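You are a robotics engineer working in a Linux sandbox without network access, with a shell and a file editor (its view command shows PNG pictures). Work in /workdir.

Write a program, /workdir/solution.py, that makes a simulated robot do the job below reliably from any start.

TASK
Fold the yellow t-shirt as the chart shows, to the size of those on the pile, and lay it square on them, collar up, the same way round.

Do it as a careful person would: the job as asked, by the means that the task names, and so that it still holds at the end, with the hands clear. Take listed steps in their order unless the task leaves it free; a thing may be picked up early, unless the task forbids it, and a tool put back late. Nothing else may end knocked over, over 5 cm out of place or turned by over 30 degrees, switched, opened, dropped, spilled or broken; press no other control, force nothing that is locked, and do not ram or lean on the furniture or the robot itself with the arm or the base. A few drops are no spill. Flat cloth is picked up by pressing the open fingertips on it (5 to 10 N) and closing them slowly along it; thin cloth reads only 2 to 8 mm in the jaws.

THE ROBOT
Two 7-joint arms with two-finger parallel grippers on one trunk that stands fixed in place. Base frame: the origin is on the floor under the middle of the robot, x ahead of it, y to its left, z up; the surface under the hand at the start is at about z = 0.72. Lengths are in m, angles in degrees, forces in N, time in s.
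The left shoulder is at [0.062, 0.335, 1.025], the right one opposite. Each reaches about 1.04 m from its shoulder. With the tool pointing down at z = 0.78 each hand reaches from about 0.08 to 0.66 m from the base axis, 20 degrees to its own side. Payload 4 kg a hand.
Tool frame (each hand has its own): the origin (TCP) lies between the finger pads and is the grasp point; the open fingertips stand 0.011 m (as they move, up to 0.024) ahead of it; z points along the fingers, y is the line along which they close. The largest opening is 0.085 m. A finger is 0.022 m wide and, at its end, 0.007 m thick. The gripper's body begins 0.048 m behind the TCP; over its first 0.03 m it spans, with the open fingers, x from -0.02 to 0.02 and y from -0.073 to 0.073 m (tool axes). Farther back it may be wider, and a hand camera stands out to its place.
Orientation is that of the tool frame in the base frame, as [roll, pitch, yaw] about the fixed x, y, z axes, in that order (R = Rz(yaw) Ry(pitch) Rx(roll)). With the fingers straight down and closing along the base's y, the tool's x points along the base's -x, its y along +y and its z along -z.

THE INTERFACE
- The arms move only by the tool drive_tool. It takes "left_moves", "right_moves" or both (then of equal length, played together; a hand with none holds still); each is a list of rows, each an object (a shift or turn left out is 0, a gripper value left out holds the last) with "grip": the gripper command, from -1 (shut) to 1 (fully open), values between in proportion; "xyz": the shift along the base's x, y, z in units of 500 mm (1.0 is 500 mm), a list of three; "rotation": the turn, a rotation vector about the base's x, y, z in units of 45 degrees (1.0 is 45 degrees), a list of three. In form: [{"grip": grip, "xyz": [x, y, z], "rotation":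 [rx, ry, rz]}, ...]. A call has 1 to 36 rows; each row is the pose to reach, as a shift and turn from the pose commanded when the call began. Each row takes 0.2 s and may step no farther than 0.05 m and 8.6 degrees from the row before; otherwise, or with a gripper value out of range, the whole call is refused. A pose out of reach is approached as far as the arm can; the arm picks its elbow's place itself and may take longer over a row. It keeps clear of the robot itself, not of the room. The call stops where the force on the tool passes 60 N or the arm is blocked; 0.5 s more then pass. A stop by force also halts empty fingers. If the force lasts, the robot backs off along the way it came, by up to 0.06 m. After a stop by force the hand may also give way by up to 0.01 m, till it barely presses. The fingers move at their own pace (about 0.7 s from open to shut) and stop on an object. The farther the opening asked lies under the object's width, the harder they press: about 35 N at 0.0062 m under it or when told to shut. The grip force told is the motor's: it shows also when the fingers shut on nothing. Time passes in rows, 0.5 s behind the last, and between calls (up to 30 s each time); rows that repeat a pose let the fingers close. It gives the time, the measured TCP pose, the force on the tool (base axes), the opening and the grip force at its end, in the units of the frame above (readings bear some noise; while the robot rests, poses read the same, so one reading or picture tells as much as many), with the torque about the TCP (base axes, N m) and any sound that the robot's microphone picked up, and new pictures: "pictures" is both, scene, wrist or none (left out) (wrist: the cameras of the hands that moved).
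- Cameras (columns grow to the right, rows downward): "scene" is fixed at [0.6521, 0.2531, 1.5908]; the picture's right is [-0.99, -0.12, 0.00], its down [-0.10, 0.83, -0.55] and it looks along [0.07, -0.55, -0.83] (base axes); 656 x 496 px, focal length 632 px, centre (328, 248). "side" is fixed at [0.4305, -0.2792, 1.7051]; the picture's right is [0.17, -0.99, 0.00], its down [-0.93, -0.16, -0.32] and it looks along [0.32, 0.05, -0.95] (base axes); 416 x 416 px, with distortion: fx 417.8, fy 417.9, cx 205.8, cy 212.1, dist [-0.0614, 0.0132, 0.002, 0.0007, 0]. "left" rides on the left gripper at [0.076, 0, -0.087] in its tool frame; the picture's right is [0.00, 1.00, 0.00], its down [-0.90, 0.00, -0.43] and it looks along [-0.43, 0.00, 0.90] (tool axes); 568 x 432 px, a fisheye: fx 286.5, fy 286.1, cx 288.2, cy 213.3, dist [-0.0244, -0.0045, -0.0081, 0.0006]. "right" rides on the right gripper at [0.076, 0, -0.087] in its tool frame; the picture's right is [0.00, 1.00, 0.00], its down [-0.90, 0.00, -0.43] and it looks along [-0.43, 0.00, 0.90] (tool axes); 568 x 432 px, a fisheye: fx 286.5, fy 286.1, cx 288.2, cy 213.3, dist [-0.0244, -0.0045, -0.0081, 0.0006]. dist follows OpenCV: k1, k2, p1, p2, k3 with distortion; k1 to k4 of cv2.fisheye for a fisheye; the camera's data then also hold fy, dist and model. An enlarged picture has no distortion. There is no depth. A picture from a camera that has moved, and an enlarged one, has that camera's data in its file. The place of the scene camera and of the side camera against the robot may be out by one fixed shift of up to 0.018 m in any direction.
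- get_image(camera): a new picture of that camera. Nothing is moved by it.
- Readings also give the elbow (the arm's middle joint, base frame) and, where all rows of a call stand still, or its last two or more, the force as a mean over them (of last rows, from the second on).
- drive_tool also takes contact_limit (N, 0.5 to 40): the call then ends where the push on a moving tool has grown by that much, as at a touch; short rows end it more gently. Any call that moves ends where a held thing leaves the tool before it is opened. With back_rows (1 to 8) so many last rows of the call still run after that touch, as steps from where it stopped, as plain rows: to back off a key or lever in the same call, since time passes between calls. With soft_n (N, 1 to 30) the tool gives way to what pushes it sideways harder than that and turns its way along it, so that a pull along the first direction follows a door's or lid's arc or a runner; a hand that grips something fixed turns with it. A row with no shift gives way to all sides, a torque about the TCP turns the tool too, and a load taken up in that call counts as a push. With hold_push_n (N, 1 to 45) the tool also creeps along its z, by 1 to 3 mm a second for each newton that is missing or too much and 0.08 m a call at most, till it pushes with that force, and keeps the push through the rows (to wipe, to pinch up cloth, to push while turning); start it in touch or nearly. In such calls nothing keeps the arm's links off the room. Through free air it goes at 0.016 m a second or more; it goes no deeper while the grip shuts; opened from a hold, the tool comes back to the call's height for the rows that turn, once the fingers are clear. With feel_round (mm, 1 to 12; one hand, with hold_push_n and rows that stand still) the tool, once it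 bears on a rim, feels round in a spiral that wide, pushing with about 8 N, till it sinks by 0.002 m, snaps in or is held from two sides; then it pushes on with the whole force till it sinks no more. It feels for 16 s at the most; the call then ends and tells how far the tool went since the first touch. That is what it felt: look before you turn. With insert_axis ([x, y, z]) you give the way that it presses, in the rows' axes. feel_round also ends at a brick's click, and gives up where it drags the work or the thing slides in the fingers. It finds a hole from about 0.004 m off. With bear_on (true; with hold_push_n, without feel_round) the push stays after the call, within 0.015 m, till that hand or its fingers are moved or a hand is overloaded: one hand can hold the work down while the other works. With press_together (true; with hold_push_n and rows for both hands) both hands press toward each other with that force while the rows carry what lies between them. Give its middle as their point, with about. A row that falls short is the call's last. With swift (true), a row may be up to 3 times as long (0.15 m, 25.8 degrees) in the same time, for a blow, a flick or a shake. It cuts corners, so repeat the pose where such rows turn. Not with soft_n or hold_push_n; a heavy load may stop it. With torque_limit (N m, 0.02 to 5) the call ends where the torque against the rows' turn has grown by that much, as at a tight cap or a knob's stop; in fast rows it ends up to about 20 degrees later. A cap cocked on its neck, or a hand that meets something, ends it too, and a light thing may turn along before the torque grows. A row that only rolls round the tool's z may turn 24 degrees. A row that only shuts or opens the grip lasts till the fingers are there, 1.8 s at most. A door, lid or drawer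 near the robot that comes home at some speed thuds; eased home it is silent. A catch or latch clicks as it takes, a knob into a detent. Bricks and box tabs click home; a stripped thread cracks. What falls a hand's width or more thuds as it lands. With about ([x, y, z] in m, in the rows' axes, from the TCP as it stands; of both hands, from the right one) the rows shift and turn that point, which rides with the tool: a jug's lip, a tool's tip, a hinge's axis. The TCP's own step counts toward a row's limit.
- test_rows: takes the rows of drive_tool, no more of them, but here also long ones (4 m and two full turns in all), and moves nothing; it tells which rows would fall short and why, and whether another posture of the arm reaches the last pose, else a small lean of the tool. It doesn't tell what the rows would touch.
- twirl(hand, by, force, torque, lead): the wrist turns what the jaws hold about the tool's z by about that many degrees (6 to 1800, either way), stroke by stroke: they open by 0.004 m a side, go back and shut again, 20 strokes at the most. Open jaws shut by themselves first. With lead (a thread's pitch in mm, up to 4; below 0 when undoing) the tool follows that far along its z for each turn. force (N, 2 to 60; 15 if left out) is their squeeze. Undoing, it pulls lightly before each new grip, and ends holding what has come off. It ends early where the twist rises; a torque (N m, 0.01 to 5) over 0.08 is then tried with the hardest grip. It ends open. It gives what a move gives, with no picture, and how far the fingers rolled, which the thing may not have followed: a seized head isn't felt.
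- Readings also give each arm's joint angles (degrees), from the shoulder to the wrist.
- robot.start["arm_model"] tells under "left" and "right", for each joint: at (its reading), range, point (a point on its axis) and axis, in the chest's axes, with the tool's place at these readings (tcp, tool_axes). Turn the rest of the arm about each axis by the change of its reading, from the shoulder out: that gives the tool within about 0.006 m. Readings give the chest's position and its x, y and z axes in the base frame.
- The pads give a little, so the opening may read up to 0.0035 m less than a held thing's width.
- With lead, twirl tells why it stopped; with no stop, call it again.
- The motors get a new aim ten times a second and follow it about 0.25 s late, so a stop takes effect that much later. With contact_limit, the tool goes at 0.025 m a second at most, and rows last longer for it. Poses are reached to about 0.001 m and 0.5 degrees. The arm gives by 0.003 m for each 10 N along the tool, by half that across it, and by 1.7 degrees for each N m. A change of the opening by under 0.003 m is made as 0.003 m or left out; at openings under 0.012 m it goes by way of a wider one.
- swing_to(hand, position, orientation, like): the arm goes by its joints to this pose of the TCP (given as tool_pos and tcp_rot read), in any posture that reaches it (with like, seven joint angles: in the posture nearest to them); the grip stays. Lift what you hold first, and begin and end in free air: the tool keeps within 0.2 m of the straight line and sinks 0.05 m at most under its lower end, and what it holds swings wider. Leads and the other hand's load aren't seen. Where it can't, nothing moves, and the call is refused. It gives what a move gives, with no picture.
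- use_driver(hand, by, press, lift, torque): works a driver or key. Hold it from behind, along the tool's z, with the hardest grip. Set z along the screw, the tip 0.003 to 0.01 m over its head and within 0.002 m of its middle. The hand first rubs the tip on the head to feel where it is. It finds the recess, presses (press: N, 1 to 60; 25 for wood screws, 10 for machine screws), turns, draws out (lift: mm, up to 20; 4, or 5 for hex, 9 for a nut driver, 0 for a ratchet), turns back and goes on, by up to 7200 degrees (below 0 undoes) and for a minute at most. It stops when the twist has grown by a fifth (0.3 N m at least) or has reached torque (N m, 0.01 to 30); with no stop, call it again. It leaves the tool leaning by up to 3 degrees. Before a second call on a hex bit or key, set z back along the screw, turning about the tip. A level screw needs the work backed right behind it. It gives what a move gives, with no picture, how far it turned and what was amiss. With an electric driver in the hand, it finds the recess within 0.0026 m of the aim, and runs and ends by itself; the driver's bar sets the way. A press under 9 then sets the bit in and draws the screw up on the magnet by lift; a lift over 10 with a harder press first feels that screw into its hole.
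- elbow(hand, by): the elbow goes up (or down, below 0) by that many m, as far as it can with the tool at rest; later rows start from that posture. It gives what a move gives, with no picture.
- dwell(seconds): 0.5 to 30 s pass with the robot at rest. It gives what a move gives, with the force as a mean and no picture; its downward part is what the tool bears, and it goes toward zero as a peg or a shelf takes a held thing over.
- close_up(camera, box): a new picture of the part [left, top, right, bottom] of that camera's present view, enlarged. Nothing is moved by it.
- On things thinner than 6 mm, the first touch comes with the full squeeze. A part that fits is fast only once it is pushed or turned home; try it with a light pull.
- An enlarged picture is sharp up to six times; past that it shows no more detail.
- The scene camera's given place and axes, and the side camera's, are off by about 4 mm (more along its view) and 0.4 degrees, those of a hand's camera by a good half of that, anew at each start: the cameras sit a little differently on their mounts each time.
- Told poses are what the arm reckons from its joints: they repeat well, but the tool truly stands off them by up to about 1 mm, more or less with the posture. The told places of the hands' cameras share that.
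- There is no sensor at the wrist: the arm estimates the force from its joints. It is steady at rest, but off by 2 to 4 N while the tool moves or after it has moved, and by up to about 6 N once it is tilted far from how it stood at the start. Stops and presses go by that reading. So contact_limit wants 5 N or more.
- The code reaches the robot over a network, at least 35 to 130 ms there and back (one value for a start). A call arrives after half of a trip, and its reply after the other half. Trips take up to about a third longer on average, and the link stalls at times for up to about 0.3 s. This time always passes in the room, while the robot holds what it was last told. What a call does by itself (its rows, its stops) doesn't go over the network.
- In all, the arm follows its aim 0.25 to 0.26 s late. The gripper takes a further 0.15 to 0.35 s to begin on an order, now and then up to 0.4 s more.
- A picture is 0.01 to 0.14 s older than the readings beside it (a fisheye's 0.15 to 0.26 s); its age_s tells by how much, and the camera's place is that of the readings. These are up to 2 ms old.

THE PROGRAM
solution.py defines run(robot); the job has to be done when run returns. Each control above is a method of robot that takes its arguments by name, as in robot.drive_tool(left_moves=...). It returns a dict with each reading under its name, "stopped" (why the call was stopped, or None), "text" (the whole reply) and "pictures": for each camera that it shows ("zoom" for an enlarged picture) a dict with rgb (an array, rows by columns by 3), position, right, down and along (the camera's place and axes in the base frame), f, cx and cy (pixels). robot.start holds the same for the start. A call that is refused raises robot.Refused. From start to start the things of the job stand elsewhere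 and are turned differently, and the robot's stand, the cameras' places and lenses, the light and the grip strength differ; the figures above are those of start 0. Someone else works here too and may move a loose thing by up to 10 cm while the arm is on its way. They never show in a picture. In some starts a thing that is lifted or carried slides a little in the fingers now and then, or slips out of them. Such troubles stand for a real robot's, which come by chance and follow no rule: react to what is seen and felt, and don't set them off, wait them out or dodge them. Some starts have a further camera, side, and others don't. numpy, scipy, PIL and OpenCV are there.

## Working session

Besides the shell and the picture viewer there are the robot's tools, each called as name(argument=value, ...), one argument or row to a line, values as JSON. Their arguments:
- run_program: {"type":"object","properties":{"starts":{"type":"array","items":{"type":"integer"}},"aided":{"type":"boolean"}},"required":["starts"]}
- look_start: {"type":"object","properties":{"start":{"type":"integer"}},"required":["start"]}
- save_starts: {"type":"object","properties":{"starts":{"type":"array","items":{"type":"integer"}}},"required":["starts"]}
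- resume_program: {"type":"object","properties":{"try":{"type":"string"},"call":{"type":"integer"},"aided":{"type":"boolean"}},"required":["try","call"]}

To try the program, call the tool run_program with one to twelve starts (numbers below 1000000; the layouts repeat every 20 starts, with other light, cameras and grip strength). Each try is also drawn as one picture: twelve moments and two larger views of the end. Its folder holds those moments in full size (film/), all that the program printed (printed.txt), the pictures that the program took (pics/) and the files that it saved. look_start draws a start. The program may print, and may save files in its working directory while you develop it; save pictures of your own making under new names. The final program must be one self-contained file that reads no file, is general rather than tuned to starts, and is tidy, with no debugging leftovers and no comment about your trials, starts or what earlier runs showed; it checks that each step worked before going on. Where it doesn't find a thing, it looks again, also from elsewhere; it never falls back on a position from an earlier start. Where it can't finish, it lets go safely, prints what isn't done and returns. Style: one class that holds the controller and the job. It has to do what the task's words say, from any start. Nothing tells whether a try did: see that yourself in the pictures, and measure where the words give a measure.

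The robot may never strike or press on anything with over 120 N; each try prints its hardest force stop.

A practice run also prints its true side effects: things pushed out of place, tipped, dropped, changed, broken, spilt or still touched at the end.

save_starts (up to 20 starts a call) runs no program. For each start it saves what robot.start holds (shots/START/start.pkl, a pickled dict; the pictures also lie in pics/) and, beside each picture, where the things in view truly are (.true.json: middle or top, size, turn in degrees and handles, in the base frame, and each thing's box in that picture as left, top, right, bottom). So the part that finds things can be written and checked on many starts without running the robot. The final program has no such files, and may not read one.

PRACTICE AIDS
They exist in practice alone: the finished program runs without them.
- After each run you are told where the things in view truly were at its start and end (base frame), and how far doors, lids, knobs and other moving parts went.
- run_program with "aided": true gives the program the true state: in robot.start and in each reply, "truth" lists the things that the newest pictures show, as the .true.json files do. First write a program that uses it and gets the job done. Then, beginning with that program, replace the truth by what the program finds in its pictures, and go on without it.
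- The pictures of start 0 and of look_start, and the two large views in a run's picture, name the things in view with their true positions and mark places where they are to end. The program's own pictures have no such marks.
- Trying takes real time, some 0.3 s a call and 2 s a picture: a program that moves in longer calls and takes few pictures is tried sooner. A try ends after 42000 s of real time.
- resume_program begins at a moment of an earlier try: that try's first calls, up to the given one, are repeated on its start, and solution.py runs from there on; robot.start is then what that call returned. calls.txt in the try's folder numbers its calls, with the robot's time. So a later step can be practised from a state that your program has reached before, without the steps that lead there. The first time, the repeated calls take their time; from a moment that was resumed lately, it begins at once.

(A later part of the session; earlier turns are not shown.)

```bash
cd /workdir; cat src/20_motion.py src/30_survey.py
```

```text
class ShirtFolder:
    def __init__(self, robot):
        self.robot = robot
        self.reply = robot.start
        self.aim = {hand: self.measured(hand, WIDE) for hand in HANDS}

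    # ---- moving the arms ----

    def measured(self, hand, width):
        rot = Rotation.from_euler("xyz", self.reply[hand + "_tcp_rot"], degrees=True)
        fingers = rot.apply(UP)
        slant = along(angle_of(fingers)) * math.degrees(math.acos(np.clip(-fingers[2], -1, 1)))
        pose = Pose(np.array(self.reply[hand + "_tool_pos"]) + fingers * finger_lead(width), 0.0, slant, width)
        facing = -(rotation_of(pose).inv() * rot).as_rotvec(degrees=True)[2]
        return pose._replace(facing=bearing(hand, pose.tip) + wrap(facing - bearing(hand, pose.tip)))

    def drive(self, rows, **options):
        """Send rows of poses; True if they all ran and the hands got to the last."""
        moves = {}
        for hand, poses in rows.items():
            start = self.aim[hand]
            moves[hand + "_moves"] = [
                {"grip": float(np.clip(2 * pose.width / WIDE - 1, -1, 1)),
                 "xyz": ((tcp_of(pose) - tcp_of(start)) / 0.5).tolist(),
                 "rotation": ((rotation_of(pose) * rotation_of(start).inv()).as_rotvec() / (math.pi / 4)).tolist()}
                for pose in poses]
        self.reply = self.robot.drive_tool(**moves, **options)
        arrived = not self.reply["stopped"]
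        for hand, poses in rows.items():
            got = self.measured(hand, poses[-1].width)
            arrived &= np.linalg.norm(got.tip - poses[-1].tip) < 0.025
            arrived &= (rotation_of(got) * rotation_of(poses[-1]).inv()).magnitude() < 0.15
        for hand, poses in rows.items():
            self.aim[hand] = poses[-1] if arrived and not options else self.measured(hand, poses[-1].width)
        return bool(arrived)

    @staticmethod
    def rows_needed(a, b):
        turn = 4 * max((rotation_of(blend(a, b, f + 0.25)) * rotation_of(blend(a, b, f)).inv()).magnitude() for f in (0, 0.375, 0.75))
        sway = 0.024 * turn + 1.6 * abs(finger_lead(b.width) - finger_lead(a.width))
        way = np.linalg.norm(b.tip - a.tip)
        return max(1, math.ceil(max(way / b.step, (way + sway) / 0.049, turn / 0.143) - 1e-6))

    def move(self, paths, **options):
        """Take the hands through their poses in step with each other."""
        rows = {hand: [] for hand in paths}
        last = {hand: self.aim[hand] for hand in paths}
        for i in range(max(len(path) for path in paths.values())):
            goal = {hand: path[min(i, len(path) - 1)] for hand, path in paths.items()}
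            count = max(self.rows_needed(last[hand], goal[hand]) for hand in paths)
            for hand in paths:
                rows[hand] += [blend(last[hand], goal[hand], (k + 1) / count) for k in range(count)]
            last = goal
        total = len(next(iter(rows.values())))
        return all(self.drive({hand: poses[i:i + 36] for hand, poses in rows.items()}, **options)
                   for i in range(0, total, 36))

    def go(self, paths, **options):
        if not self.move(paths, **options):
            raise Setback(self.reply["stopped"] or "an arm fell short")

    def go_pairs(self, *pairs):
        self.go({hand: [pair[hand] for pair in pairs] for hand in HANDS})

    def swing(self, hand, pose):
        """Go to a pose in free air with the elbow up, where it is clear of the walls and of the other arm."""
        like = [-SIDE[hand] * bearing(hand, pose.tip), 15, 0, 85, 0, 55, 0]
        try:
            self.reply = self.robot.swing_to(hand=hand, position=tcp_of(pose._replace(width=self.aim[hand].width)).tolist(),
                                             orientation=rotation_of(pose).as_euler("xyz", degrees=True).tolist(), like=like)
        except self.robot.Refused:
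            return False
        self.aim[hand] = self.measured(hand, self.aim[hand].width)
        return not self.reply["stopped"]

    def straighten(self, hand):
        """Bring the elbow back up where it has wandered to the side."""
        if abs(self.reply[hand + "_joint angles"][2]) > 35:
            self.swing(hand, self.aim[hand])

    @staticmethod
    def camera_pose(position, heading, pitch):
        """The pose that puts a hand's camera here, looking pitch degrees up from straight down."""
        pose = Pose(np.array(position), heading, along(heading) * (pitch + CAMERA_TILT), WIDE)
        return shifted(pose, -rotation_of(pose).apply(CAMERA_ON_TOOL - UP * finger_lead(WIDE)))

    def picture(self, hand):
        return self.robot.get_image(camera=hand)["pictures"][hand]

    def parked(self, hand, busy):
        """A pose of waiting, well to its own side of the place where the other hand is busy."""
        aside = max(local(self.edge, busy)[1] + SIDE[hand] * 0.45, local(self.edge, self.pile[:2])[1] - 0.38)
        aside -= local(self.edge, SHOULDER[hand][:2])[1]
        heading = self.edge[2] + math.degrees(math.asin(np.clip(aside / 0.54, -0.95, 0.95)))
        heading = SIDE[hand] * np.clip(SIDE[hand] * heading, -25, 60)
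        return Pose(above(SHOULDER[hand][:2] + 0.54 * along(heading), 0.32), heading, 10 * along(heading), WIDE)

    def clear_of_table(self, hand):
        pose = self.aim[hand]
        return pose._replace(tip=above(pose.tip, max(0.10, pose.tip[2] - TABLE_Z)), step=0.045)

    def clear_of_pile(self, pose):
        points = gripper_points(pose)
        over = (np.abs(local(self.pile, points[:, :2])) < np.array(PILE_SIZE) / 2 + 0.012).all(1)
        return not (over & (points[:, 2] < TABLE_Z + PILE_HEIGHT + 0.006)).any()

    @staticmethod
    def nearest_hand(*spots):
        return min(HANDS, key=lambda hand: max(distance(hand, spot) for spot in spots))

    # ---- finding the table, the pile and the shirt ----

    def survey(self):
        bearings = {hand: bearing(hand, self.aim[hand].tip) for hand in HANDS}

        def lookout(hand, reach, pitch):
            return self.camera_pose(above(SHOULDER[hand][:2] + reach * along(bearings[hand]), 0.50), bearings[hand], pitch)

        for hand in HANDS:
            self.swing(hand, lookout(hand, 0.50, 0))
        pictures = [self.picture(hand) for hand in HANDS]
        self.go({hand: [lookout(hand, 0.58, 20)] for hand in HANDS})
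        pictures += [self.picture(hand) for hand in HANDS]
        return self.map_table(pictures)

    def map_table(self, pictures):
        centre, half, res = (0.6, 0.0), 0.95, 0.004
        self.pile, fit = max((find_pile(p, centre, half, res) for p in pictures), key=lambda f: f[1])
        views = [top_view(picture, centre, half, res) for picture in pictures]
        view = views[0]
        table = largest(morph(np.any([v.table for v in views], 0), cv2.MORPH_OPEN, 5))
        cloth = np.any([v.cloth | v.ink for v in views], 0)
        beside = morph(np.any([v.seen & ~v.table for v in views], 0) & ~table & ~cloth, cv2.MORPH_OPEN, 4)
        self.edge = front_edge(view, table, beside)
        inward = local(self.edge, cells_of(view, view.seen | True))[:, 0].reshape(table.shape)
        labels, _ = ndimage.label(cloth & (inward > -0.05))
        on_table = np.isin(labels, labels[morph(table, cv2.MORPH_DILATE, 3) & (labels > 0)])
        pile = hull_mask(view, rectangle(self.pile, PILE_SIZE[0] + 0.01, PILE_SIZE[1] + 0.01))
        blocked = morph((inward > 0.03) & ~table & ~on_table, cv2.MORPH_OPEN, 5) | pile
        shirt = largest(morph(on_table & ~np.any([pile_mask(view, p, self.pile) for p in pictures], 0), cv2.MORPH_OPEN, 2))
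        self.shirt_at = cells_of(view, shirt).mean(0)
        self.lane, margins = plan_lane(view, blocked, self.edge, self.pile, self.shirt_at)
        return view, table, blocked, shirt, margins, fit

    def look_from(self, hand, xy, height, heading, pitch):
        other = OTHER[hand]
        self.go({hand: [self.clear_of_table(hand), self.camera_pose(above(xy, height), heading, pitch)],
                 other: [self.clear_of_table(other), self.parked(other, xy)]})
        for arm in HANDS:
            self.straighten(arm)
        return self.picture(hand)

    def see_shirt(self, middle, height=0.54, thick=0.004):
        """The table round this place from above, and which of it the shirt covers."""
        xy = middle - 0.26 * height * along(self.lane[2])
        picture = self.look_from(self.nearest_hand(middle), xy, height, self.lane[2], -3)
        view = top_view(picture, middle, 0.45, 0.002, thick)
        shirt = (view.cloth | view.ink) & ~pile_mask(view, picture, self.pile)
        return view, ndimage.binary_fill_holes(largest(morph(shirt, cv2.MORPH_OPEN, 2)))

    def see_pile(self):
        hand = self.nearest_hand(self.pile)
        heading = bearing(hand, self.pile)
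        return self.look_from(hand, self.pile[:2] - 0.06 * along(heading), 0.46, heading, 0)
```

```bash
cd /workdir; cat src/40_spread.py src/50_fold.py
```

```text
    # ---- taking hold of cloth and letting go ----

    def holds(self, hand):
        return self.reply[hand + "_grip_width"] > 0.0012

    def check_holds(self, hands=HANDS):
        if not all(self.holds(hand) for hand in hands):
            raise Setback("the cloth is not in the fingers")

    def straddle(self, hand, spot, outward, facing, tilt, thick=0.0, draw=0.004, width=0.04, other=None, turns=(-48, 48)):
        """The poses, open and shut, of a pinch with one finger on the cloth at this spot and the other outward of it."""
        tilts = np.arange(-36, 67, 2)
        options = []
        for turned in range(turns[0], turns[1] + 1, 8):
            out = along(facing + turned + math.copysign(90, wrap(outward - facing)))
            slants = np.outer(tilts, along(facing + turned)) - out * math.degrees(math.asin(thick / width))
            costs = strain(hand, above(spot + out * width / 2, 0.008), slants, other) + np.abs(tilts - tilt) / 3 + abs(turned) / 2
            options += [(cost, facing + turned, slant, out) for cost, slant in zip(costs, slants) if np.isfinite(cost)]
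        for _, facing, slant, out in sorted(options, key=lambda option: option[0]):
            pose = resting(Pose(None, facing, slant, width), spot + out * width / 2, 0.0005)
            if self.clear_of_pile(pose):
                return pose, resting(pose, spot + out * draw, 0.0005, width=0.0)
        raise Setback(f"the {hand} hand has no room to pinch the cloth")

    def straddles(self, wishes, **options):
        """Pinches for the hands' wishes (spot, outward, facing, tilt); the nearer hand makes way for the farther one."""
        grips = {}
        for hand in far_first({hand: wish[0] for hand, wish in wishes.items()}):
            grips[hand] = self.straddle(hand, *wishes[hand], other=grips.get(OTHER[hand], [None])[0], **options)
        return grips

    def approach(self, poses):
        """Bring these hands to just above these poses, and the other one out of the way."""
        paths = {hand: [self.clear_of_table(hand), shifted(pose, UP * 0.10), shifted(pose, UP * 0.055), shifted(pose, UP * 0.03)]
                 for hand, pose in poses.items()}
        for hand in set(HANDS) - set(poses):
            paths[hand] = [self.clear_of_table(hand), self.parked(hand, poses[OTHER[hand]].tip[:2])]
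        self.go(paths)

    def pinch(self, grips, strokes=5):
        """Set the open fingertips on the cloth and close them along it."""
        self.approach({hand: grip[0] for hand, grip in grips.items()})
        rows = {}
        for hand, (opened, shut) in grips.items():
            self.aim[hand] = self.measured(hand, opened.width)
            sway = np.append(along(opened.facing), 0) * 0.0015
            rows[hand] = [shifted(opened, UP * 0.01), shifted(opened, UP * 0.003), opened]
            rows[hand] += [shifted(blend(opened, shut, min(1, k / strokes)), sway * (k % 2)) for k in range(1, strokes + 3)]
        self.go(rows)
        self.check_holds(grips)

    @staticmethod
    def letting_go(hand, pose, away, stroke=0.04, other=None):
        """Poses that open the fingers a little and stroke the cloth's edge down in this direction."""
        way = ((0.002, 0), (0.004, 0), (0.006, 0), (stroke / 2, 0.001), (stroke, 0.004), (stroke + 0.005, 0.04))
        slant = reach(hand, pose.tip[:2] + away * stroke, height_of(pose), pose.facing, pose.slant, other=other).slant
        return [resting(pose, pose.tip[:2] + away * back, height_of(pose) + rise, width=0.028, step=0.045,
                        slant=pose.slant + (slant - pose.slant) * min(1, back / stroke)) for back, rise in way]

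    def let_go(self):
        """Lower whatever the hands hold into the lane and open them."""
        for hand in HANDS:
            self.aim[hand] = self.measured(hand, self.aim[hand].width)
        if any(self.holds(hand) and self.aim[hand].width == 0 and height_of(self.aim[hand]) > 0.08 for hand in HANDS):
            self.move({hand: [self.pair(0.3, 0.3, 0.11, 35)[hand], self.pair(0.08, 0.05, 0.11, 25)[hand]]
                       for hand in HANDS if self.aim[hand].width == 0})
        self.move({hand: [shifted(self.aim[hand], UP * rise, width=0.04) for rise in (0.004, 0.008, 0.012, 0.016, 0.05)]
                   for hand in HANDS})

    # ---- spreading the shirt ----

    def pair(self, s, height, half, tilt, toe_in=20, step=0.045):
        """Poses of both hands side by side in the lane."""
        return {hand: reach(hand, place(self.lane, s, SIDE[hand] * half), height, self.lane[2] - SIDE[hand] * toe_in,
                            tilt * along(self.lane[2] - SIDE[hand] * 20), 100, step) for hand in HANDS}

    def take_corners(self, corners, inset, toe_in=20, draw=0.02):
        """Pinch the cloth this far in from two of its corners, the left one with the left hand."""
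        corners = dict(zip(HANDS, sorted(corners, key=lambda corner: -local(self.lane, corner[0])[1])))
        across = corners["left"][0] - corners["right"][0]
        heading = self.lane[2] + np.clip(wrap(angle_of(across) - 90 - self.lane[2]), -20, 20)
        wishes = {}
        for hand, (tip, sticking_out) in corners.items():
            facing = heading - SIDE[hand] * toe_in
            outward = facing + SIDE[hand] * 90
            spot = tip - inset * along(sticking_out) - draw * along(outward)
            wishes[hand] = spot, outward, facing, 25 if np.linalg.norm(across) < 0.2 else 10
        self.pinch(self.straddles(wishes, draw=draw), 4 if draw > 0.015 else 5)

    def hold_up(self, widest, toe_in=20):
        """Lift the shirt clear of the table and draw it taut between the hands; gives half their distance."""
        left, right = (self.aim[hand].tip[:2] for hand in HANDS)
        s = local(self.lane, (left + right) / 2)[0]
        half = min(max(0.07, np.linalg.norm(left - right) / 2 - 0.008), widest - 0.01)
        self.go_pairs({hand: shifted(self.aim[hand], UP * 0.06, step=0.03) for hand in HANDS},
                      self.pair((s + 0.25) / 2, 0.25, half, 30, (toe_in + 20) / 2), self.pair(0.25, HANG_HEIGHT, half, 45, toe_in),
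                      self.pair(0.25, HANG_HEIGHT + 0.002, half, 45, toe_in))
        self.move({hand: [pose] for hand, pose in self.pair(0.25, HANG_HEIGHT, widest, 45, toe_in).items()}, contact_limit=5)
        self.check_holds()
        return np.linalg.norm(self.aim["left"].tip - self.aim["right"].tip) / 2 - 0.008

    def lay_down(self, half, end, toe_in=20, last_toe_in=20, splay=0, drop=0.015):
        """Draw the hanging shirt toward the robot onto the table, till the held end is at this place of the lane."""
        for end in np.arange(end, 0.2, 0.01):
            last = self.pair(end, drop, half, 30, last_toe_in, step=0.02)
            release = {hand: self.letting_go(hand, last[hand], -along(self.lane[2] - SIDE[hand] * splay)) for hand in HANDS}
            if all(self.clear_of_pile(pose) for hand in HANDS for pose in release[hand]):
                break
        for far in np.arange(SHIRT_LENGTH + 0.05, 0.2, -0.01):
            try:
                way = [self.pair(far, HANG_HEIGHT, half, 45, toe_in), self.pair(far - 0.015, HANG_HEIGHT - 0.05, half, 45, toe_in),
                       self.pair((far + end) / 2, 0.23, half, 35, (toe_in + last_toe_in) / 2)]
                break
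            except Setback:
                continue
        way += [self.pair(end + 0.04, drop + 0.03, half, 30, last_toe_in), last]
        self.go({hand: [pair[hand] for pair in way] + release[hand] for hand in HANDS})

    def sleeve_tip(self, frame, points, side):
        """The place (s, t) of this sleeve's upper outer corner."""
        points = local(frame, points)
        points = points[(points[:, 0] > 0.23) & (side * points[:, 1] > 0.1)]
        points = points[side * points[:, 1] > (side * points[:, 1]).max() - 0.02]
        s = max(points[:, 0].max() - 0.016, points[:, 0].mean())
        return s, side * outermost(points, s, side)

    def pull_sleeves(self, frame, points):
        """Take both sleeves by their ends and draw out the pleats that they fall into."""
        grips, goals = {}, {}
        for hand in HANDS:
            side = SIDE[hand]
            s, t = self.sleeve_tip(frame, points, side)
            bite = np.clip(abs(t) - SHIRT_HALF - 0.012, 0.012, 0.022)
            grips[hand] = self.straddle(hand, place(frame, s, t - side * bite), frame[2] + side * 90, frame[2], 10)
            goals[hand] = place(frame, SLEEVE_TIP[0] - 0.016, side * (SLEEVE_TIP[1] - bite - 0.004))
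        self.pinch(grips)

        def toward(hand, share, height):
            pose = grips[hand][1]
            return reach(hand, pose.tip[:2] + (goals[hand] - pose.tip[:2]) * share, height, pose.facing, pose.slant)

        self.move({hand: [toward(hand, 0.3, 0.015), toward(hand, 1, 0.012)] for hand in HANDS}, contact_limit=6)
        self.go({hand: self.letting_go(hand, resting(self.aim[hand], self.aim[hand].tip, 0.008), along(frame[2] + SIDE[hand] * 90), 0.02)
                 for hand in HANDS})

    # ---- folding ----

    def arch(self, starts, goals, lies, swing=0, stroke=0.04):
        """The hands' ways in an arch to these goals and heights, and their ways for letting go and stroking the edge down."""
        ways = {hand: goals[hand] - starts[hand].tip[:2] for hand in goals}
        count = max(8, *(math.ceil(np.linalg.norm(way) / 0.026) for way in ways.values()))
        last = reach_together({hand: (goals[hand], lies[hand], start.facing, start.slant - unit(ways[hand]) * swing)
                               for hand, start in starts.items()})
        pairs = [reach_together({hand: (start.tip[:2] + ways[hand] * (1 - math.cos(math.pi * f)) / 2,
                                        height_of(start) * (1 - f) + lies[hand] * f + 0.4 * np.linalg.norm(ways[hand]) * math.sin(math.pi * f),
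                                        start.facing, start.slant + (last[hand].slant - start.slant) * f)
                                 for hand, start in starts.items()}, 80) for f in np.linspace(0, 1, count + 1)[1:]]
        releases = {}
        for hand in far_first(goals):
            releases[hand] = self.letting_go(hand, pairs[-1][hand], unit(ways[hand]), min(stroke, 0.3 * np.linalg.norm(ways[hand])),
                                             releases.get(OTHER[hand], [None])[-1])
        return {hand: [pair[hand] for pair in pairs] for hand in goals}, releases

    def carry_over(self, paths, releases):
        self.go(paths)
        self.check_holds(paths)
        self.go(releases)

    def fold_side(self, frame, points, side, lie, swing=0, bite=0.022):
        """Take one side by its sleeve and its hem, and lay it over onto the back."""
        outline = local(frame, points)
        hem = outline[side * outline[:, 1] > 0.11, 0].min() + 0.018
        sleeve, tip = self.sleeve_tip(frame, points, side)
        spots = [place(frame, hem, side * (outermost(outline, hem + 0.01, side) - bite)), place(frame, sleeve, tip - side * bite)]
        spread = [spots[0], place(frame, sleeve, side * (max(abs(tip), SLEEVE_TIP[1] - 0.008) - bite))]
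        crease = np.append(place(frame, 0, side * CREASE[0]), frame[2] + side * math.degrees((CREASE[1] - CREASE[0]) / 0.4))
        goals = [place(crease, *local(crease, spot) * (1, -1) + (0, side * 0.008)) for spot in spread]
        plans = []
        for hands in (HANDS, HANDS[::-1]):
            try:
                grips = self.straddles({hand: (spot, frame[2] + side * 90, frame[2], tilt) for hand, spot, tilt in zip(hands, spots, (20, 10))})
                ways = self.arch({hand: grips[hand][1] for hand in hands}, dict(zip(hands, goals)), dict(zip(hands, (0.010, lie))), swing)
            except Setback:
                continue
            effort = sum(np.linalg.norm(way[i].slant) ** 2 for way in ways[0].values() for i in (0, -1))
            plans.append((effort, grips, ways))
        if not plans:
            raise Setback("the hands do not reach that side")
        _, grips, ways = min(plans, key=lambda plan: plan[0])
        self.pinch(grips)
        self.carry_over(*ways)

    def take_end(self, frame, spots, outward, thick, width):
        """Pinch an end of the folded shirt at two spots, with the hands leaning apart."""
        far = far_first(spots)[0]
        self.pinch(self.straddles({hand: (spots[hand], outward, frame[2] - SIDE[far] * 90, 26 if hand == far else -14) for hand in HANDS},
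                                  thick=thick, width=width), 6)

    def fold_hem(self, frame, points, bite=0.026, pull=0.17):
        """Draw the strip a little toward the robot by its hem, and lay the hem up to the collar."""
        outline = local(frame, points)
        top = outline[np.abs(outline[:, 1]) < 0.06, 0].max()
        across = {hand: SIDE[hand] * 0.054 for hand in HANDS}
        held = {hand: outline[np.abs(outline[:, 1] - t) < 0.008, 0].min() + bite for hand, t in across.items()}
        self.take_end(frame, {hand: place(frame, held[hand], across[hand]) for hand in HANDS}, frame[2] + 180, 0.004, 0.045)
        self.go_pairs(reach_together({hand: (place(frame, held[hand] - pull, across[hand]), 0.02, *self.aim[hand][1:3]) for hand in HANDS},
                                     step=0.025))
        crease = top - pull - PILE_SIZE[0]
        goals = {hand: place(frame, 2 * crease - (held[hand] - pull) - 0.014, across[hand]) for hand in HANDS}
        self.carry_over(*self.arch(self.aim, goals, dict.fromkeys(HANDS, 0.024)))

    def turning_place(self):
        """The frame for the packet, collar toward the robot, at which both hands best reach its far corners."""
        best = (np.inf,)
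        for middle in place(self.lane, *(grid.ravel() for grid in np.meshgrid(np.arange(0.08, 0.25, 0.01), np.arange(-0.15, 0.16, 0.01)))):
            beside_pile = np.linalg.norm(np.maximum(np.abs(local(self.pile, middle)) - np.array(PILE_SIZE) / 2, 0))
            if beside_pile < 0.17 or local(self.edge, middle)[0] < 0.15:
                continue
            for heading in range(-30, 31, 5):
                wrists = [distance(hand, place((*middle, heading), 0.11, SIDE[hand] * 0.24)) for hand in HANDS]
                cost = max(wrists) + 0.02 * (heading / 30) ** 2
                if cost < best[0]:
                    best = (cost, np.append(middle, heading + 180))
        return best[1]

    def turn_round(self, frame, goal, force, width):
        """Press the open fingertips on the packet and turn it on the table till its frame is the goal."""
        hand = self.nearest_hand(frame, goal)
        turn = wrap(goal[2] - frame[2])
        facing = bearing(hand, frame) - turn / 4
        lean = reach(hand, frame[:2], 0.02, facing, np.zeros(2)).slant
        start = Pose(above(frame, 0.028), facing, along(facing) * np.linalg.norm(lean), width)
        self.approach({hand: start})
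        self.move({hand: [resting(start, frame, 0.004)]}, contact_limit=5)
        pressed = self.aim[hand]._replace(tip=np.append(goal[:2], self.aim[hand].tip[2]), slant=np.zeros(2), step=0.012)
        self.move({hand: [pressed._replace(facing=facing + turn * share) for share in (0.2, 1)]}, hold_push_n=force)
        self.go({hand: [shifted(self.aim[hand], UP * 0.05, step=0.025)]})

    def turn_onto_pile(self, frame, length, width, bite=0.03, beyond=0.0):
        """Lift the packet by its fold, which lies away from the robot, and lay it face up on the pile."""
        ahead = np.append(frame[:2], wrap(frame[2] + 180))
        half = width / 2 - 0.024
        self.take_end(ahead, {hand: place(ahead, length / 2 - bite, SIDE[hand] * half) for hand in HANDS}, ahead[2], 0.01, 0.055)
        grips = dict(self.aim)
        hang = length - bite

        def both(where, s, height, tilt, step=0.03):
            inward = {hand: np.clip(-SIDE[hand] * local((0, 0, ahead[2]), grips[hand].slant)[1], 14, 30) for hand in HANDS}
            return reach_together({hand: (place(where, s, SIDE[hand] * half), height, grips[hand].facing + where[2] - ahead[2],
                                          place((0, 0, where[2]), tilt, -SIDE[hand] * inward[hand])) for hand in HANDS}, 100, step)

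        top = PILE_HEIGHT + hang + 0.035
        near = -length / 2 + bite
        for far in np.arange(length / 2 + beyond, 0, -0.01):
            try:
                way = [both(self.pile, far, top, 20), both(self.pile, far - 0.008, PILE_HEIGHT + hang - 0.01, 20)]
                break
            except Setback:
                continue
        self.go_pairs(both(ahead, length / 2 - bite - 0.01, 0.04, 0, 0.02), both(ahead, 0, hang * 0.8, 5), both(ahead, -0.03, top, 10),
                      both((ahead + self.pile) / 2, 0.03, top, 15), way[0])
        self.check_holds()
        self.hanging()
        way = [way[1], both(self.pile, (far + near) / 2, PILE_HEIGHT + hang * 0.58, 30), both(self.pile, near + 0.03, PILE_HEIGHT + 0.05, 35),
               both(self.pile, near, PILE_HEIGHT + 0.008, 35, 0.015)]
        self.go({hand: [pair[hand] for pair in way] + self.letting_go(hand, way[-1][hand], -along(self.pile[2])) for hand in HANDS})
```

```bash
cd /workdir; cat dev/e7.py dev/devlog.py dev/mk.sh; cat /tmp/rec.py
```

```text
# layout: F pinch toe-in, inset, draw, hang toe-in, last toe-in, splay | swing | yaw force,width | transfer bite, beyond
VAR={7:(45,0.018,0.004,90,90,0, 30, 6,0.085, 0.03,0.02,1), 0:(45,0.018,0.004,90,130,40, 0, 10,0.085, 0.04,0.0,1),
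     10:(45,0.018,0.004,45,45,0, 30, 6,0.06, 0.03,0.0,0), 19:(45,0.014,0.008,90,90,0, 0, 4,0.085, 0.04,0.02,0),
     27:(45,0.018,0.004,90,130,40, 0, 8,0.085, 0.03,0.02,0), 20:(45,0.022,0.004,90,90,0, 30, 6,0.085, 0.025,0.0,0),
     1:(45,0.018,0.004,90,110,20, 0, 6,0.085, 0.03,0.02,1), 30:(45,0.014,0.004,20,20,0, 20, 12,0.07, 0.035,0.01,1)}
def truth(d,tag):
    T=[t for t in d.truth if 'lies_open' in t]
    if T:
        T=T[0]; log('TRUTH',tag,'open',T['lies_open'],'top',T['top_z'],'own',[r3(local(d.lane,p[:2])) for p in T['own_corners']],'neck',r3(local(d.lane,T['neck'][:2])) if 'neck' in T else None)
NOTES=[]
def dump(d): pickle.dump((d.lane,d.pile,NOTES),open('notes.pkl','wb'))
def picture(self,hand):
    o=self.robot.get_image(camera=hand); self.truth=o.get('truth',[]); self.cam=hand; return o['pictures'][hand]
ShirtFolder.picture=picture
def hanging(self):
    self.robot.get_image(camera='scene')
ShirtFolder.hanging=hanging
_pinch=ShirtFolder.pinch
def pinch(self,grips,*a,**k):
    if NOTES: NOTES[-1]['spots']+=[g[1].tip[:2] for g in grips.values()]; dump(self)
    log('GRIPS',*['%s f%.0f s%s'%(h[0],g[0].facing,r0(g[0].slant)) for h,g in grips.items()])
    return _pinch(self,grips,*a,**k)
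ShirtFolder.pinch=pinch
def see(d,tag,middle=None,height=0.54,thick=0.004):
    view,m=d.see_shirt(place(d.lane,0.21) if middle is None else middle,height,thick); truth(d,tag)
    d.robot.close_up(camera=d.cam,box=[149,0,429,280]); NOTES.append(dict(tag=tag,spots=[])); dump(d)
    return view,m
def spread(d,toe,inset,draw,hang,last,splay):
    L=d.lane; view,m=see(d,'heap',d.shirt_at,0.45,0.01); st='H'; cycles=0
    while cycles<5:
        cycles+=1; pts=cells_of(view,m); P=local(L,pts)
        try:
            if st=='H':
                a,b=widest_pair(pts); h=angle_of(a-b)
                d.take_corners([corner_toward(pts,h),corner_toward(pts,h+180)],0.018); d.lay_down(d.hold_up(0.2),0.05); nxt='N'
            elif st in('N','S'):
                if st=='N':
                    q=pts[P[:,0]<P[:,0].min()+0.20]; C=[corner_toward(q,L[2]+85),corner_toward(pts,L[2]-130)]
                else:
                    q=pts[P[:,0]>P[:,0].max()-0.20]; C=[corner_toward(q,L[2]+70),corner_toward(q,L[2]-70)]
                d.take_corners(C,0.010,draw=0.016); half=d.hold_up(0.24); log('HALF %.3f'%half); d.lay_down(half,0.02); nxt='F'
            else:
                q=pts[P[:,0]>P[:,0].max()-0.17]; C=[corner_toward(q,L[2]+k*45) for k in(1,-1)]
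                d.take_corners(C,inset,toe,draw); half=d.hold_up(0.17,hang); log('HALF %.3f'%half); d.lay_down(half,0.025,hang,last,splay); nxt='S'
        except Setback as e:
            log('SETBACK',e); d.let_go(); nxt=st
        view,m=see(d,st)
        if m.sum()*view.res**2<0.05: nxt='H'
        if st=='F' and nxt=='S':
            fr,o=fit_shirt(view,m,L[2]); rms=np.sqrt(np.mean(o**2)); log('FIT',r3(local(L,fr[:2])),fr[2]-L[2],'rms %.4f'%rms)
            if rms<0.011 or cycles>=5: return view,m,fr
        st=nxt
    raise Setback('not spread')
def edges(view,m,fr):
    P=local(fr,cells_of(view,m)); log('EDGES',[r0([1000*outermost(P,s,k) for s in np.arange(0.02,0.43,0.04)]) for k in(1,-1)])
def twice(d,f,*a):
    try: f(*a); return True
    except Setback as x: log('SETBACK',x); d.let_go(); return False
def trial(robot):
    V=VAR.get(start_no(),VAR[7]); swing_,force,yw,bite,beyond,pull=V[6:]
    d=ShirtFolder(robot); o=d.survey(); log('PILE',r3(d.pile),'EDGE',r3(d.edge),'LANE',r3(d.lane),r3(o[4]),'SHIRT',r3(d.shirt_at))
    view,m,fr=spread(d,*V[:6])
    if pull: twice(d,d.pull_sleeves,fr,cells_of(view,m)); view,m=see(d,'pull'); fr,o=fit_shirt(view,m,fr[2])
    edges(view,m,fr)
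    first=-1
    for side in(first,-first):
        for k in range(2):
            ok=twice(d,d.fold_side,fr,cells_of(view,m),side,0.012 if side==first else 0.02,swing_)
            view,m=see(d,'side%+d'%side,thick=0.007)
            if side==first: fr,o=fit_shirt(view,m,fr[2],(-first,)); log('FIT',r3(local(d.lane,fr[:2])),fr[2]-d.lane[2],'rms %.4f'%np.sqrt(np.mean(o**2)))
            edges(view,m,fr)
            if ok: break
    for k in range(2):
        f,l,w=fit_box(cells_of(view,m),fr[2]); log('STRIP',r3(local(d.lane,f[:2])),f[2]-d.lane[2],l,w)
        ok=twice(d,d.fold_hem,f,cells_of(view,m)); view,m=see(d,'hem',thick=0.012)
        if ok: break
    f,l,w=fit_box(cells_of(view,m),f[2]); log('PACKET',r3(local(d.lane,f[:2])),f[2]-d.lane[2],l,w)
    g=d.turning_place(); log('GOAL',r3(g)); d.turn_round(f,g,force,yw); view,m=see(d,'yaw',g[:2],0.45,0.012)
    f,l,w=fit_box(cells_of(view,m),g[2]); log('PACKET',r3(f),l,w)
    p,fit=find_pile(d.see_pile(),d.pile[:2],0.25,0.002); log('PILE',r3(p),fit); d.pile=p
    d.turn_onto_pile(f,l,w,bite,beyond); d.see_pile(); truth(d,'end'); robot.close_up(camera=d.cam,box=[174,40,404,270]); NOTES.append(dict(tag='end',spots=[])); dump(d)
def run(robot):
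    try: trial(robot)
    except Exception:
        import traceback; log(traceback.format_exc()); print('EXC')


# ---------------- dev ----------------
import builtins,time,os,re,pickle
LOG=open('log.txt','w')
def log(*a): builtins.print(*a,file=LOG,flush=True)
def start_no(): return int(re.search(r'start(\d+)',os.getcwd()).group(1))
def r3(a): return '('+','.join(('%.3f'%x).replace('0.','.',1) if abs(x)<1 else '%.3f'%x for x in np.ravel(a))+')'
def r0(a): return '('+','.join('%.0f'%x for x in np.ravel(a))+')'
_drive=ShirtFolder.drive
def drive(self,rows,**o):
    import inspect
    t0=time.time(); ok=_drive(self,rows,**o); r=self.reply
    who=[f.function for f in inspect.stack()[1:6] if f.function not in('move','<genexpr>','go','drive','go_pairs','<dictcomp>')][0]
    log('%s %dr %.0fs t=%.0f'%(who,len(next(iter(rows.values()))),time.time()-t0,r['clock']),*['%s%s F%s w%.1f J%s e%.2f'%(h[0].upper(),r3(self.measured(h,rows[h][-1].width).tip),r0(r[h+'_ft_force']),r[h+'_grip_width']*1000,r0(r[h+'_joint angles']),r[h+'_elbow'][1]) for h in rows])
    if not ok: log('  !!',[r3(p[-1].tip) for p in rows.values()],r['stopped'],'|',' '.join(l for l in r['text'].split('\n') if not l.startswith(('left_','right_','chest','clock','truth')))[:500])
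    return ok
ShirtFolder.drive=drive

_swing=ShirtFolder.swing
def swing(self,hand,pose):
    t0=time.time(); ok=_swing(self,hand,pose); r=self.reply
    log('swing %.0fs t=%.0f'%(time.time()-t0,r['clock']),hand,ok,r0(r[hand+'_joint angles']),r3(r[hand+'_elbow']),'' if ok else r['text'][-300:]); return ok
ShirtFolder.swing=swing
#!/bin/bash
cd /workdir; cat src/[0-8]*.py dev/devlog.py "$@" > solution.py
import sys; sys.path.insert(0,'/workdir/dev')
from dataset import *
SHAPE=np.vstack([BODY[:3],[(0.25,0.22),SLEEVE_TIP],BODY[3:]])
def match_shirt(view,mask):
    res=0.005; k=view.res/res
    small=cv2.resize(mask.astype(np.float32),None,fx=k,fy=k,interpolation=cv2.INTER_AREA); small=cv2.GaussianBlur(small,(0,0),0.8)
    points,normals=outline(SHAPE,0.005); mid=(0.22,0); points=points-mid; r=66
    ink=largest(view.ink&morph(mask,cv2.MORPH_ERODE,2)); spot=cells_of(view,ink).mean(0) if ink.sum()*view.res**2>2e-4 else None
    grid=view.origin+(np.stack(np.meshgrid(*(np.arange(n) for n in small.shape),indexing='ij'),-1)+0.5)*res-view.res/2
    best=[]
    for heading in range(-180,180,4):
        fr=(0,0,heading); kern=np.zeros((2*r+1,)*2,np.float32)
        cv2.fillPoly(kern,[np.round(place(fr,*points.T)/res+r).astype(np.int32)[:,::-1].copy()],5*res**2)
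        for sg in(1,-1): np.add.at(kern,tuple(np.round(place(fr,*(points-sg*0.008*normals).T)/res+r).astype(int).T),sg*0.005)
        sc=cv2.filter2D(small,-1,kern,borderType=cv2.BORDER_CONSTANT)-5*res**2*small.sum()
        if spot is not None: sc-=5*np.maximum(np.linalg.norm(grid+place(fr,0.305-0.22,0.02)-spot,axis=2)-0.03,0)
        i=np.unravel_index(sc.argmax(),sc.shape); best.append((sc[i],np.append(place((*grid[i],heading),-0.22),heading)))
    b=max(best,key=lambda b:b[0]); second=max(x[0] for x in best if abs(wrap(x[1][2]-b[1][2]))>25)
    return b[1],b[0],second,spot
if __name__=='__main__':
    I=[i for i in pickle.load(open('/tmp/items.pkl','rb')) if i['tag'] in('H','N','S','F','F45','F70','N2') or i['tag'][0] in 'FNS']
    ims=[]
    for it in I:
        p,view,m=mask_of(it)
        if m.sum()*view.res**2<0.02: continue
        t0=time.time(); fr,s,s2,spot=match_shirt(view,m)
        im=rgbview(p,place(it['lane'],0.21),0.45,0.002); im=np.clip(im*(150/np.percentile(im[100:350,100:350,0],80)),0,255).astype('u1')
        poly(im,view,place(fr,*outline(SHAPE)[0].T),(0,0,255),th=2)
        for k,q in enumerate(it['own']): cv2.circle(im,tuple(int(x) for x in ((q-view.origin)/view.res)[::-1]),6,[(255,0,0),(255,0,0),(0,160,0),(0,160,0),(0,0,0)][k],2)
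        im=cv2.resize(upright(im)[70:-80,70:-70],(208,200),interpolation=cv2.INTER_AREA); cv2.putText(im,'%s %.2f %.2f a%.0f%s'%(it['tag'],s,s2,m.sum()*4e-3,' I' if spot is not None else ''),(2,12),0,0.45,(0,0,0),1); ims.append(im)
    print(len(ims),time.time()-t0)
    while len(ims)%9: ims.append(ims[0]*0)
    cv2.imwrite('/tmp/a.png',np.vstack([np.hstack(ims[i:i+9]) for i in range(0,len(ims),9)]))
```

```bash
cd /workdir; cat dev/seq2.py dev/multi.py dev/dry.py dev/stub.py dev/lib.py dev/dataset.py; ls runs/013_start27 runs/013_start27/pics | head -80; ls /tmp/*.pkl
```

```text
import sys; sys.path.insert(0,'/workdir/dev')
from lib import *
from seq import laneview
def sheet(D,first=0,last=99,cols=4,res=0.0014,out='/tmp/a.png',s0=-0.12,s1=0.5,half=0.29):
    L,pile,notes=pickle.load(open(D+'/notes.pkl','rb'))[:3]
    Z=sorted(glob.glob(D+'/pics/*zoom.png')); ims=[]
    for i,f in enumerate(Z):
        if i<first or i>last or i>=len(notes): continue
        n=notes[i]; fr=n.get('frame',L)
        if n['tag'] in('end',) and 'frame' not in n: fr=np.append(place(pile,-0.2),pile[2])
        im,px=laneview(load(f),fr,res,s0,s1,half); im=np.clip(im*(150/np.percentile(im[...,0],80)),0,255).astype('u1')
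        for q in n['spots']: cv2.circle(im,px(q),4,(0,0,255),1)
        cv2.putText(im,f"{D[-9:]} {i} {n['tag']}",(3,14),0,0.5,(0,0,0),1); ims.append(im)
    while len(ims)%cols: ims.append(ims[0]*0)
    im=np.vstack([np.hstack(ims[i:i+cols]) for i in range(0,len(ims),cols)])
    if out: cv2.imwrite(out,im)
    return im
if __name__=='__main__':
    a=sys.argv; sheet('/workdir/runs/'+a[1],*map(int,a[2:5]))
import sys; sys.path.insert(0,'/workdir/dev')
from seq2 import *
def multi(run,starts,first=1,cols=8,res=0.0022,out='/tmp/a.png',**k):
    rows=[]
    for n in starts:
        im=sheet(f'/workdir/runs/{run}_start{n}',first,99,cols,res,None,**k); rows.append(im)
    cv2.imwrite(out,np.vstack(rows))
if __name__=='__main__': multi(sys.argv[1],sys.argv[2].split(','),*map(int,sys.argv[3:5]))
import sys,glob; sys.path.insert(0,'/workdir/dev')
from stub import *
def synth(n,g):
    SF=g['ShirtFolder']; old=SF.see_shirt; place=g['place']; B=g['BODY']; k=[0]
    def see(self,middle,height=0.54,thick=0.004):
        view,m=old(self,middle,height,thick); k[0]+=1
        def poly(pts,L=self.lane): return cv2.fillPoly(np.zeros(m.shape,'u1'),[np.round((place(L,*np.array(pts).T)-view.origin)/view.res).astype('i4')[:,::-1].copy()],1)>0
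        sym=lambda H:np.vstack([H,np.array(H)[::-1]*[1,-1]])
        full=np.vstack([B[:3],[(0.25,0.22),(0.338,0.255)],B[3:]])
        if k[0]==1: return view,poly([(0.0,0.13),(-0.08,0.04),(0.0,-0.13),(0.08,0.0)],np.append(self.shirt_at,15))
        if k[0]==2: return view,poly([(0.02,0.14),(0.12,0.18),(0.36,0.05),(0.27,-0.16),(0.02,-0.13)])
        if k[0]==3: return view,poly(sym([(0.0,0.155),(0.34,0.155)]))
        if k[0]==4: return view,poly(sym(np.vstack([B[:3],[(0.25,0.2),(0.33,0.215)],B[3:]])))
        if k[0]==5 and not g['VAR'].get(n,g['VAR'][7])[-1]: k[0]+=1
        if k[0]==5: return view,poly(sym(full))
        if k[0]==6: return view,poly(np.vstack([full,[(0.447,-0.045),(0.42,-0.09),(0,-0.082)]]))
        if k[0]==7: return view,poly(sym([(0.0,0.082),(0.447,0.09)]))
        if k[0]==8: return view,poly(sym([(0.048,0.085),(0.277,0.09)]))
        return view,poly(sym([(-0.114,0.085),(0.114,0.09)]),self.turning_place())
    SF.see_shirt=see
    g['find_pile0']=g['find_pile']
    def fp(p,c,half,res): return g['find_pile0'](p,c,half,res) if half>0.5 else (np.append(c,PH[0]),1)
    g['find_pile']=fp; o2=SF.see_pile
    def sp(self): PH[0]=self.pile[2]; return o2(self)
    SF.see_pile=sp
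PH=[0]
for n in map(int,sys.argv[1:]):
    D=[d for r in('011','010','009','008') for d in glob.glob(f'/workdir/runs/{r}_start{n%20}')][0]
    P=sorted(f for f in glob.glob(D+'/pics/*.png') if '000_' not in f and 'zoom' not in f)
    os.makedirs(f'/tmp/x_start{n}',exist_ok=True); os.chdir(f'/tmp/x_start{n}'); g={}
    exec(compile(open('/workdir/solution.py').read(),'solution.py','exec'),g); synth(n,g); r=Stub(n,P[:5]); g['run'](r)
    print(n,'t %.0f emin %.2f gap %.3f at %.0f'%(r.o['clock'],r.emin,r.gap,r.gap_at),r.notes[:2],len(r.notes),[l[:130] for l in open('log.txt') if 'Setback' in l or 'SETB' in l or 'Error' in l or 'LANE' in l][:4])
import sys,os,pickle,numpy as np,math,json,glob,cv2
sys.path.insert(0,'/workdir/dev')
from kin import *
def loadpic(f):
    j=json.load(open(f.replace('.png','.json'))); j['rgb']=cv2.imread(f)[:,:,::-1].copy()
    for k in('position','right','down','along'): j[k]=np.array(j[k])
    return j
class Stub:
    """kinematics by min-norm IK; pictures replayed from a list"""
    class Refused(Exception): pass
    def __init__(s,n,pics):
        s.start=pickle.load(open(f'/workdir/shots/{n%20}/start.pkl','rb')); s.o=dict(s.start); s.pics=list(pics); s.arm={h:Arm(h) for h in('left','right')}
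        s.q={h:np.array(s.o[h+'_joint angles']) for h in s.arm}; s.cmd={h:(np.array(s.o[h+'_tool_pos']),Rot.from_euler('xyz',s.o[h+'_tcp_rot'],degrees=True)) for h in s.arm}
        s.emin=9; s.gap=9; s.notes=[]; s.lim=0; s.shut={h:0 for h in s.arm}
    def read(s,h):
        p,R=s.cmd[h]; s.o[h+'_tool_pos']=p.round(4).tolist(); s.o[h+'_tcp_rot']=R.as_euler('xyz',degrees=True).round(2).tolist()
        s.o[h+'_joint angles']=s.q[h].round(1).tolist(); s.o[h+'_elbow']=s.arm[h].fk(s.q[h])[2][3].tolist()
    def watch(s):
        C={}
        for h in s.arm:
            x,X,P,_=s.arm[h].fk(s.q[h]); t=np.linspace(0,1,8)[:,None]; z=X[:,2]
            pts=[P[1]+(P[3]-P[1])*t,P[3]+(P[5]-P[3])*t,P[5]+(x-z*0.06-P[5])*t,x+z*0.02-z*0.08*t,[x+X@[0.076,0,-0.087]]]
            C[h]=(np.vstack(pts),np.r_[[0.055]*24,np.linspace(0.012,0.045,8),0.025])
            if h=='right': s.emin=min(s.emin,P[3][1],P[5][1])
        g=(np.linalg.norm(C['left'][0][:,None]-C['right'][0],axis=2)-C['left'][1][:,None]-C['right'][1]).min()
        if g<s.gap: s.gap=g; s.gap_at=s.o['clock']
    def drive_tool(s,**a):
        hs=[h for h in s.arm if h+'_moves' in a]; n=len(a[hs[0]+'_moves']); base=dict(s.cmd); assert 1<=n<=36
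        for i in range(n):
            for h in hs:
                r=a[h+'_moves'][i]; q=base[h][0]+np.array(r['xyz'])*0.5; Q=Rot.from_rotvec(np.array(r['rotation'])*math.pi/4)*base[h][1]; lp,lr=s.cmd[h]
                k=3 if a.get('swift') else 1
                assert np.linalg.norm(q-lp)<=0.05*k and np.degrees((lr.inv()*Q).magnitude())<=8.6*k,(np.linalg.norm(q-lp),np.degrees((lr.inv()*Q).magnitude())); assert -1<=r['grip']<=1
                s.q[h]=s.arm[h].line(s.q[h],q,Q.as_matrix(),n=1,it=12); s.cmd[h]=(q,Q); x=s.arm[h].fk(s.q[h])[0]
                if np.linalg.norm(x-q)>0.004: s.notes.append('short %s t=%.0f %s'%(h,s.o['clock'],s.q[h].round()))
                s.o[h+'_grip_width']=max(0.004,(r['grip']+1)*0.0425)
            s.o['clock']+=0.2; s.watch()
        for h in hs: s.read(h)
        s.o['clock']+=0.6; s.o['stopped']=None; return dict(s.o)
    def swing_to(s,hand,position,orientation,like):
        R=Rot.from_euler('xyz',orientation,degrees=True); s.q[hand]=s.arm[hand].line(np.array(like,float),np.array(position),R.as_matrix()); s.cmd[hand]=(np.array(position),R); s.read(hand); s.o['clock']+=3; return dict(s.o)
    def get_image(s,camera):
        f=s.pics.pop(0) if len(s.pics)>1 else s.pics[0]; return dict(pictures={camera:loadpic(f)},truth=[])
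    def close_up(s,**k): return dict(pictures={'zoom':loadpic(s.pics[0])},truth=[])
def play(n,pics,fn='run'):
    os.makedirs(f'/tmp/x_start{n}',exist_ok=True); os.chdir(f'/tmp/x_start{n}'); g={}
    exec(compile(open('/workdir/solution.py').read(),'solution.py','exec'),g); r=Stub(n,pics); g[fn](r)
    print(n,'t %.0f emin %.2f gap %.3f at %.0f'%(r.o['clock'],r.emin,r.gap,r.gap_at),r.notes[:2],len(r.notes)); return r
import glob,json,pickle,sys,time,re,os
for f in sorted(glob.glob('/workdir/src/[0-8]*.py')): pass
exec(''.join(open(f).read() for f in sorted(glob.glob('/workdir/src/[0-8]*.py'))))
sys.path.insert(0,'/workdir/dev')
from mont import mont
np.set_printoptions(suppress=True,linewidth=200,precision=3)
def load(f):
    j=json.load(open(f.replace('.png','.json'))); j['rgb']=cv2.imread(f)[:,:,::-1].copy()
    for k in('position','right','down','along'): j[k]=np.array(j[k])
    return j
def rgbview(p,centre,half,res,height=0.002):
    o=np.asarray(centre,float)-half; st=np.arange(round(2*half/res)+1)*res
    x,y=np.meshgrid(o[0]+st,o[1]+st,indexing='ij'); c,r,seen=project(p,np.dstack([x,y,np.full_like(x,TABLE_Z+height)]))
    return cv2.remap(p['rgb'][:,:,::-1].copy(),c.astype('f4'),r.astype('f4'),cv2.INTER_CUBIC)
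def poly(im,view,pts,col,closed=True,th=1):
    cv2.polylines(im,[np.round(16*(np.asarray(pts)-view.origin)/view.res).astype(np.int32)[:,::-1].copy()],closed,col,th,cv2.LINE_AA,4)
def upright(im): return im[::-1,::-1].copy()
def bare():
    d=ShirtFolder.__new__(ShirtFolder); return d
import sys; sys.path.insert(0,'/workdir/dev')
from lib import *
def items(D):
    txt=open(D+'/log.txt').read(); m=re.search(r'PILE \(([^)]*)\).*LANE \(([^)]*)\)',txt)
    if not m: return
    pile,L=[np.array(eval(g)) for g in m.groups()]
    T=re.findall(r"TRUTH (\S+) open (\S+) top \S+ own (\[.*\]) neck (\(.*\))",txt)
    F=sorted(glob.glob(D+'/pics/*.png')); Z=[F[i-1] for i,f in enumerate(F) if 'zoom' in f]
    if len(Z)>len(T): Z=Z[len(Z)-len(T):] if '010_' in D else Z[:len(T)]
    for f,t in zip(Z,T):
        own=np.array([eval(x) for x in eval(t[2])]+[eval(t[3])])
        yield dict(file=f,tag=t[0],lane=L,pile=pile,own=place(L,*own.T),open=float(t[1]))
def mask_of(it,res=0.002):
    p=load(it['file']); view=top_view(p,place(it['lane'],0.21),0.45,res,0.004)
    shirt=(view.cloth|view.ink)&~pile_mask(view,p,it['pile'])
    return p,view,ndimage.binary_fill_holes(largest(morph(shirt,cv2.MORPH_OPEN,2)))
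if __name__=='__main__':
    out=[]
    for D in sorted(glob.glob('/workdir/runs/0[01][0-9]_start*')):
        if D[-12:].split('/')[-1][:3]<'010' or not os.path.exists(D+'/log.txt'): continue
        out+=list(items(D))
    pickle.dump(out,open('/tmp/items.pkl','wb')); import collections; print(len(out),collections.Counter((i['file'].split('/')[3][:3],i['tag']) for i in out))
runs/013_start27:
calls.txt
film
film.png
log.txt
notes.pkl
pics
printed.txt
solution.py

runs/013_start27/pics:
000_left.json
000_left.png
000_right.json
000_right.png
000_scene.json
000_scene.png
000_side.json
000_side.png
005_left.json
005_left.png
006_right.json
006_right.png
008_left.json
008_left.png
009_right.json
009_right.png
012_left.json
012_left.png
013_zoom.json
013_zoom.png
023_left.json
023_left.png
024_zoom.json
024_zoom.png
034_left.json
034_left.png
035_zoom.json
035_zoom.png
045_left.json
045_left.png
046_zoom.json
046_zoom.png
055_left.json
055_left.png
056_zoom.json
056_zoom.png
064_left.json
064_left.png
065_zoom.json
065_zoom.png
074_left.json
074_left.png
075_zoom.json
075_zoom.png
083_left.json
083_left.png
084_zoom.json
084_zoom.png
086_right.json
086_right.png
092_scene.json
092_scene.png
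096_right.json
096_right.png
097_zoom.json
097_zoom.png
/tmp/items.pkl
/tmp/maps.pkl
```

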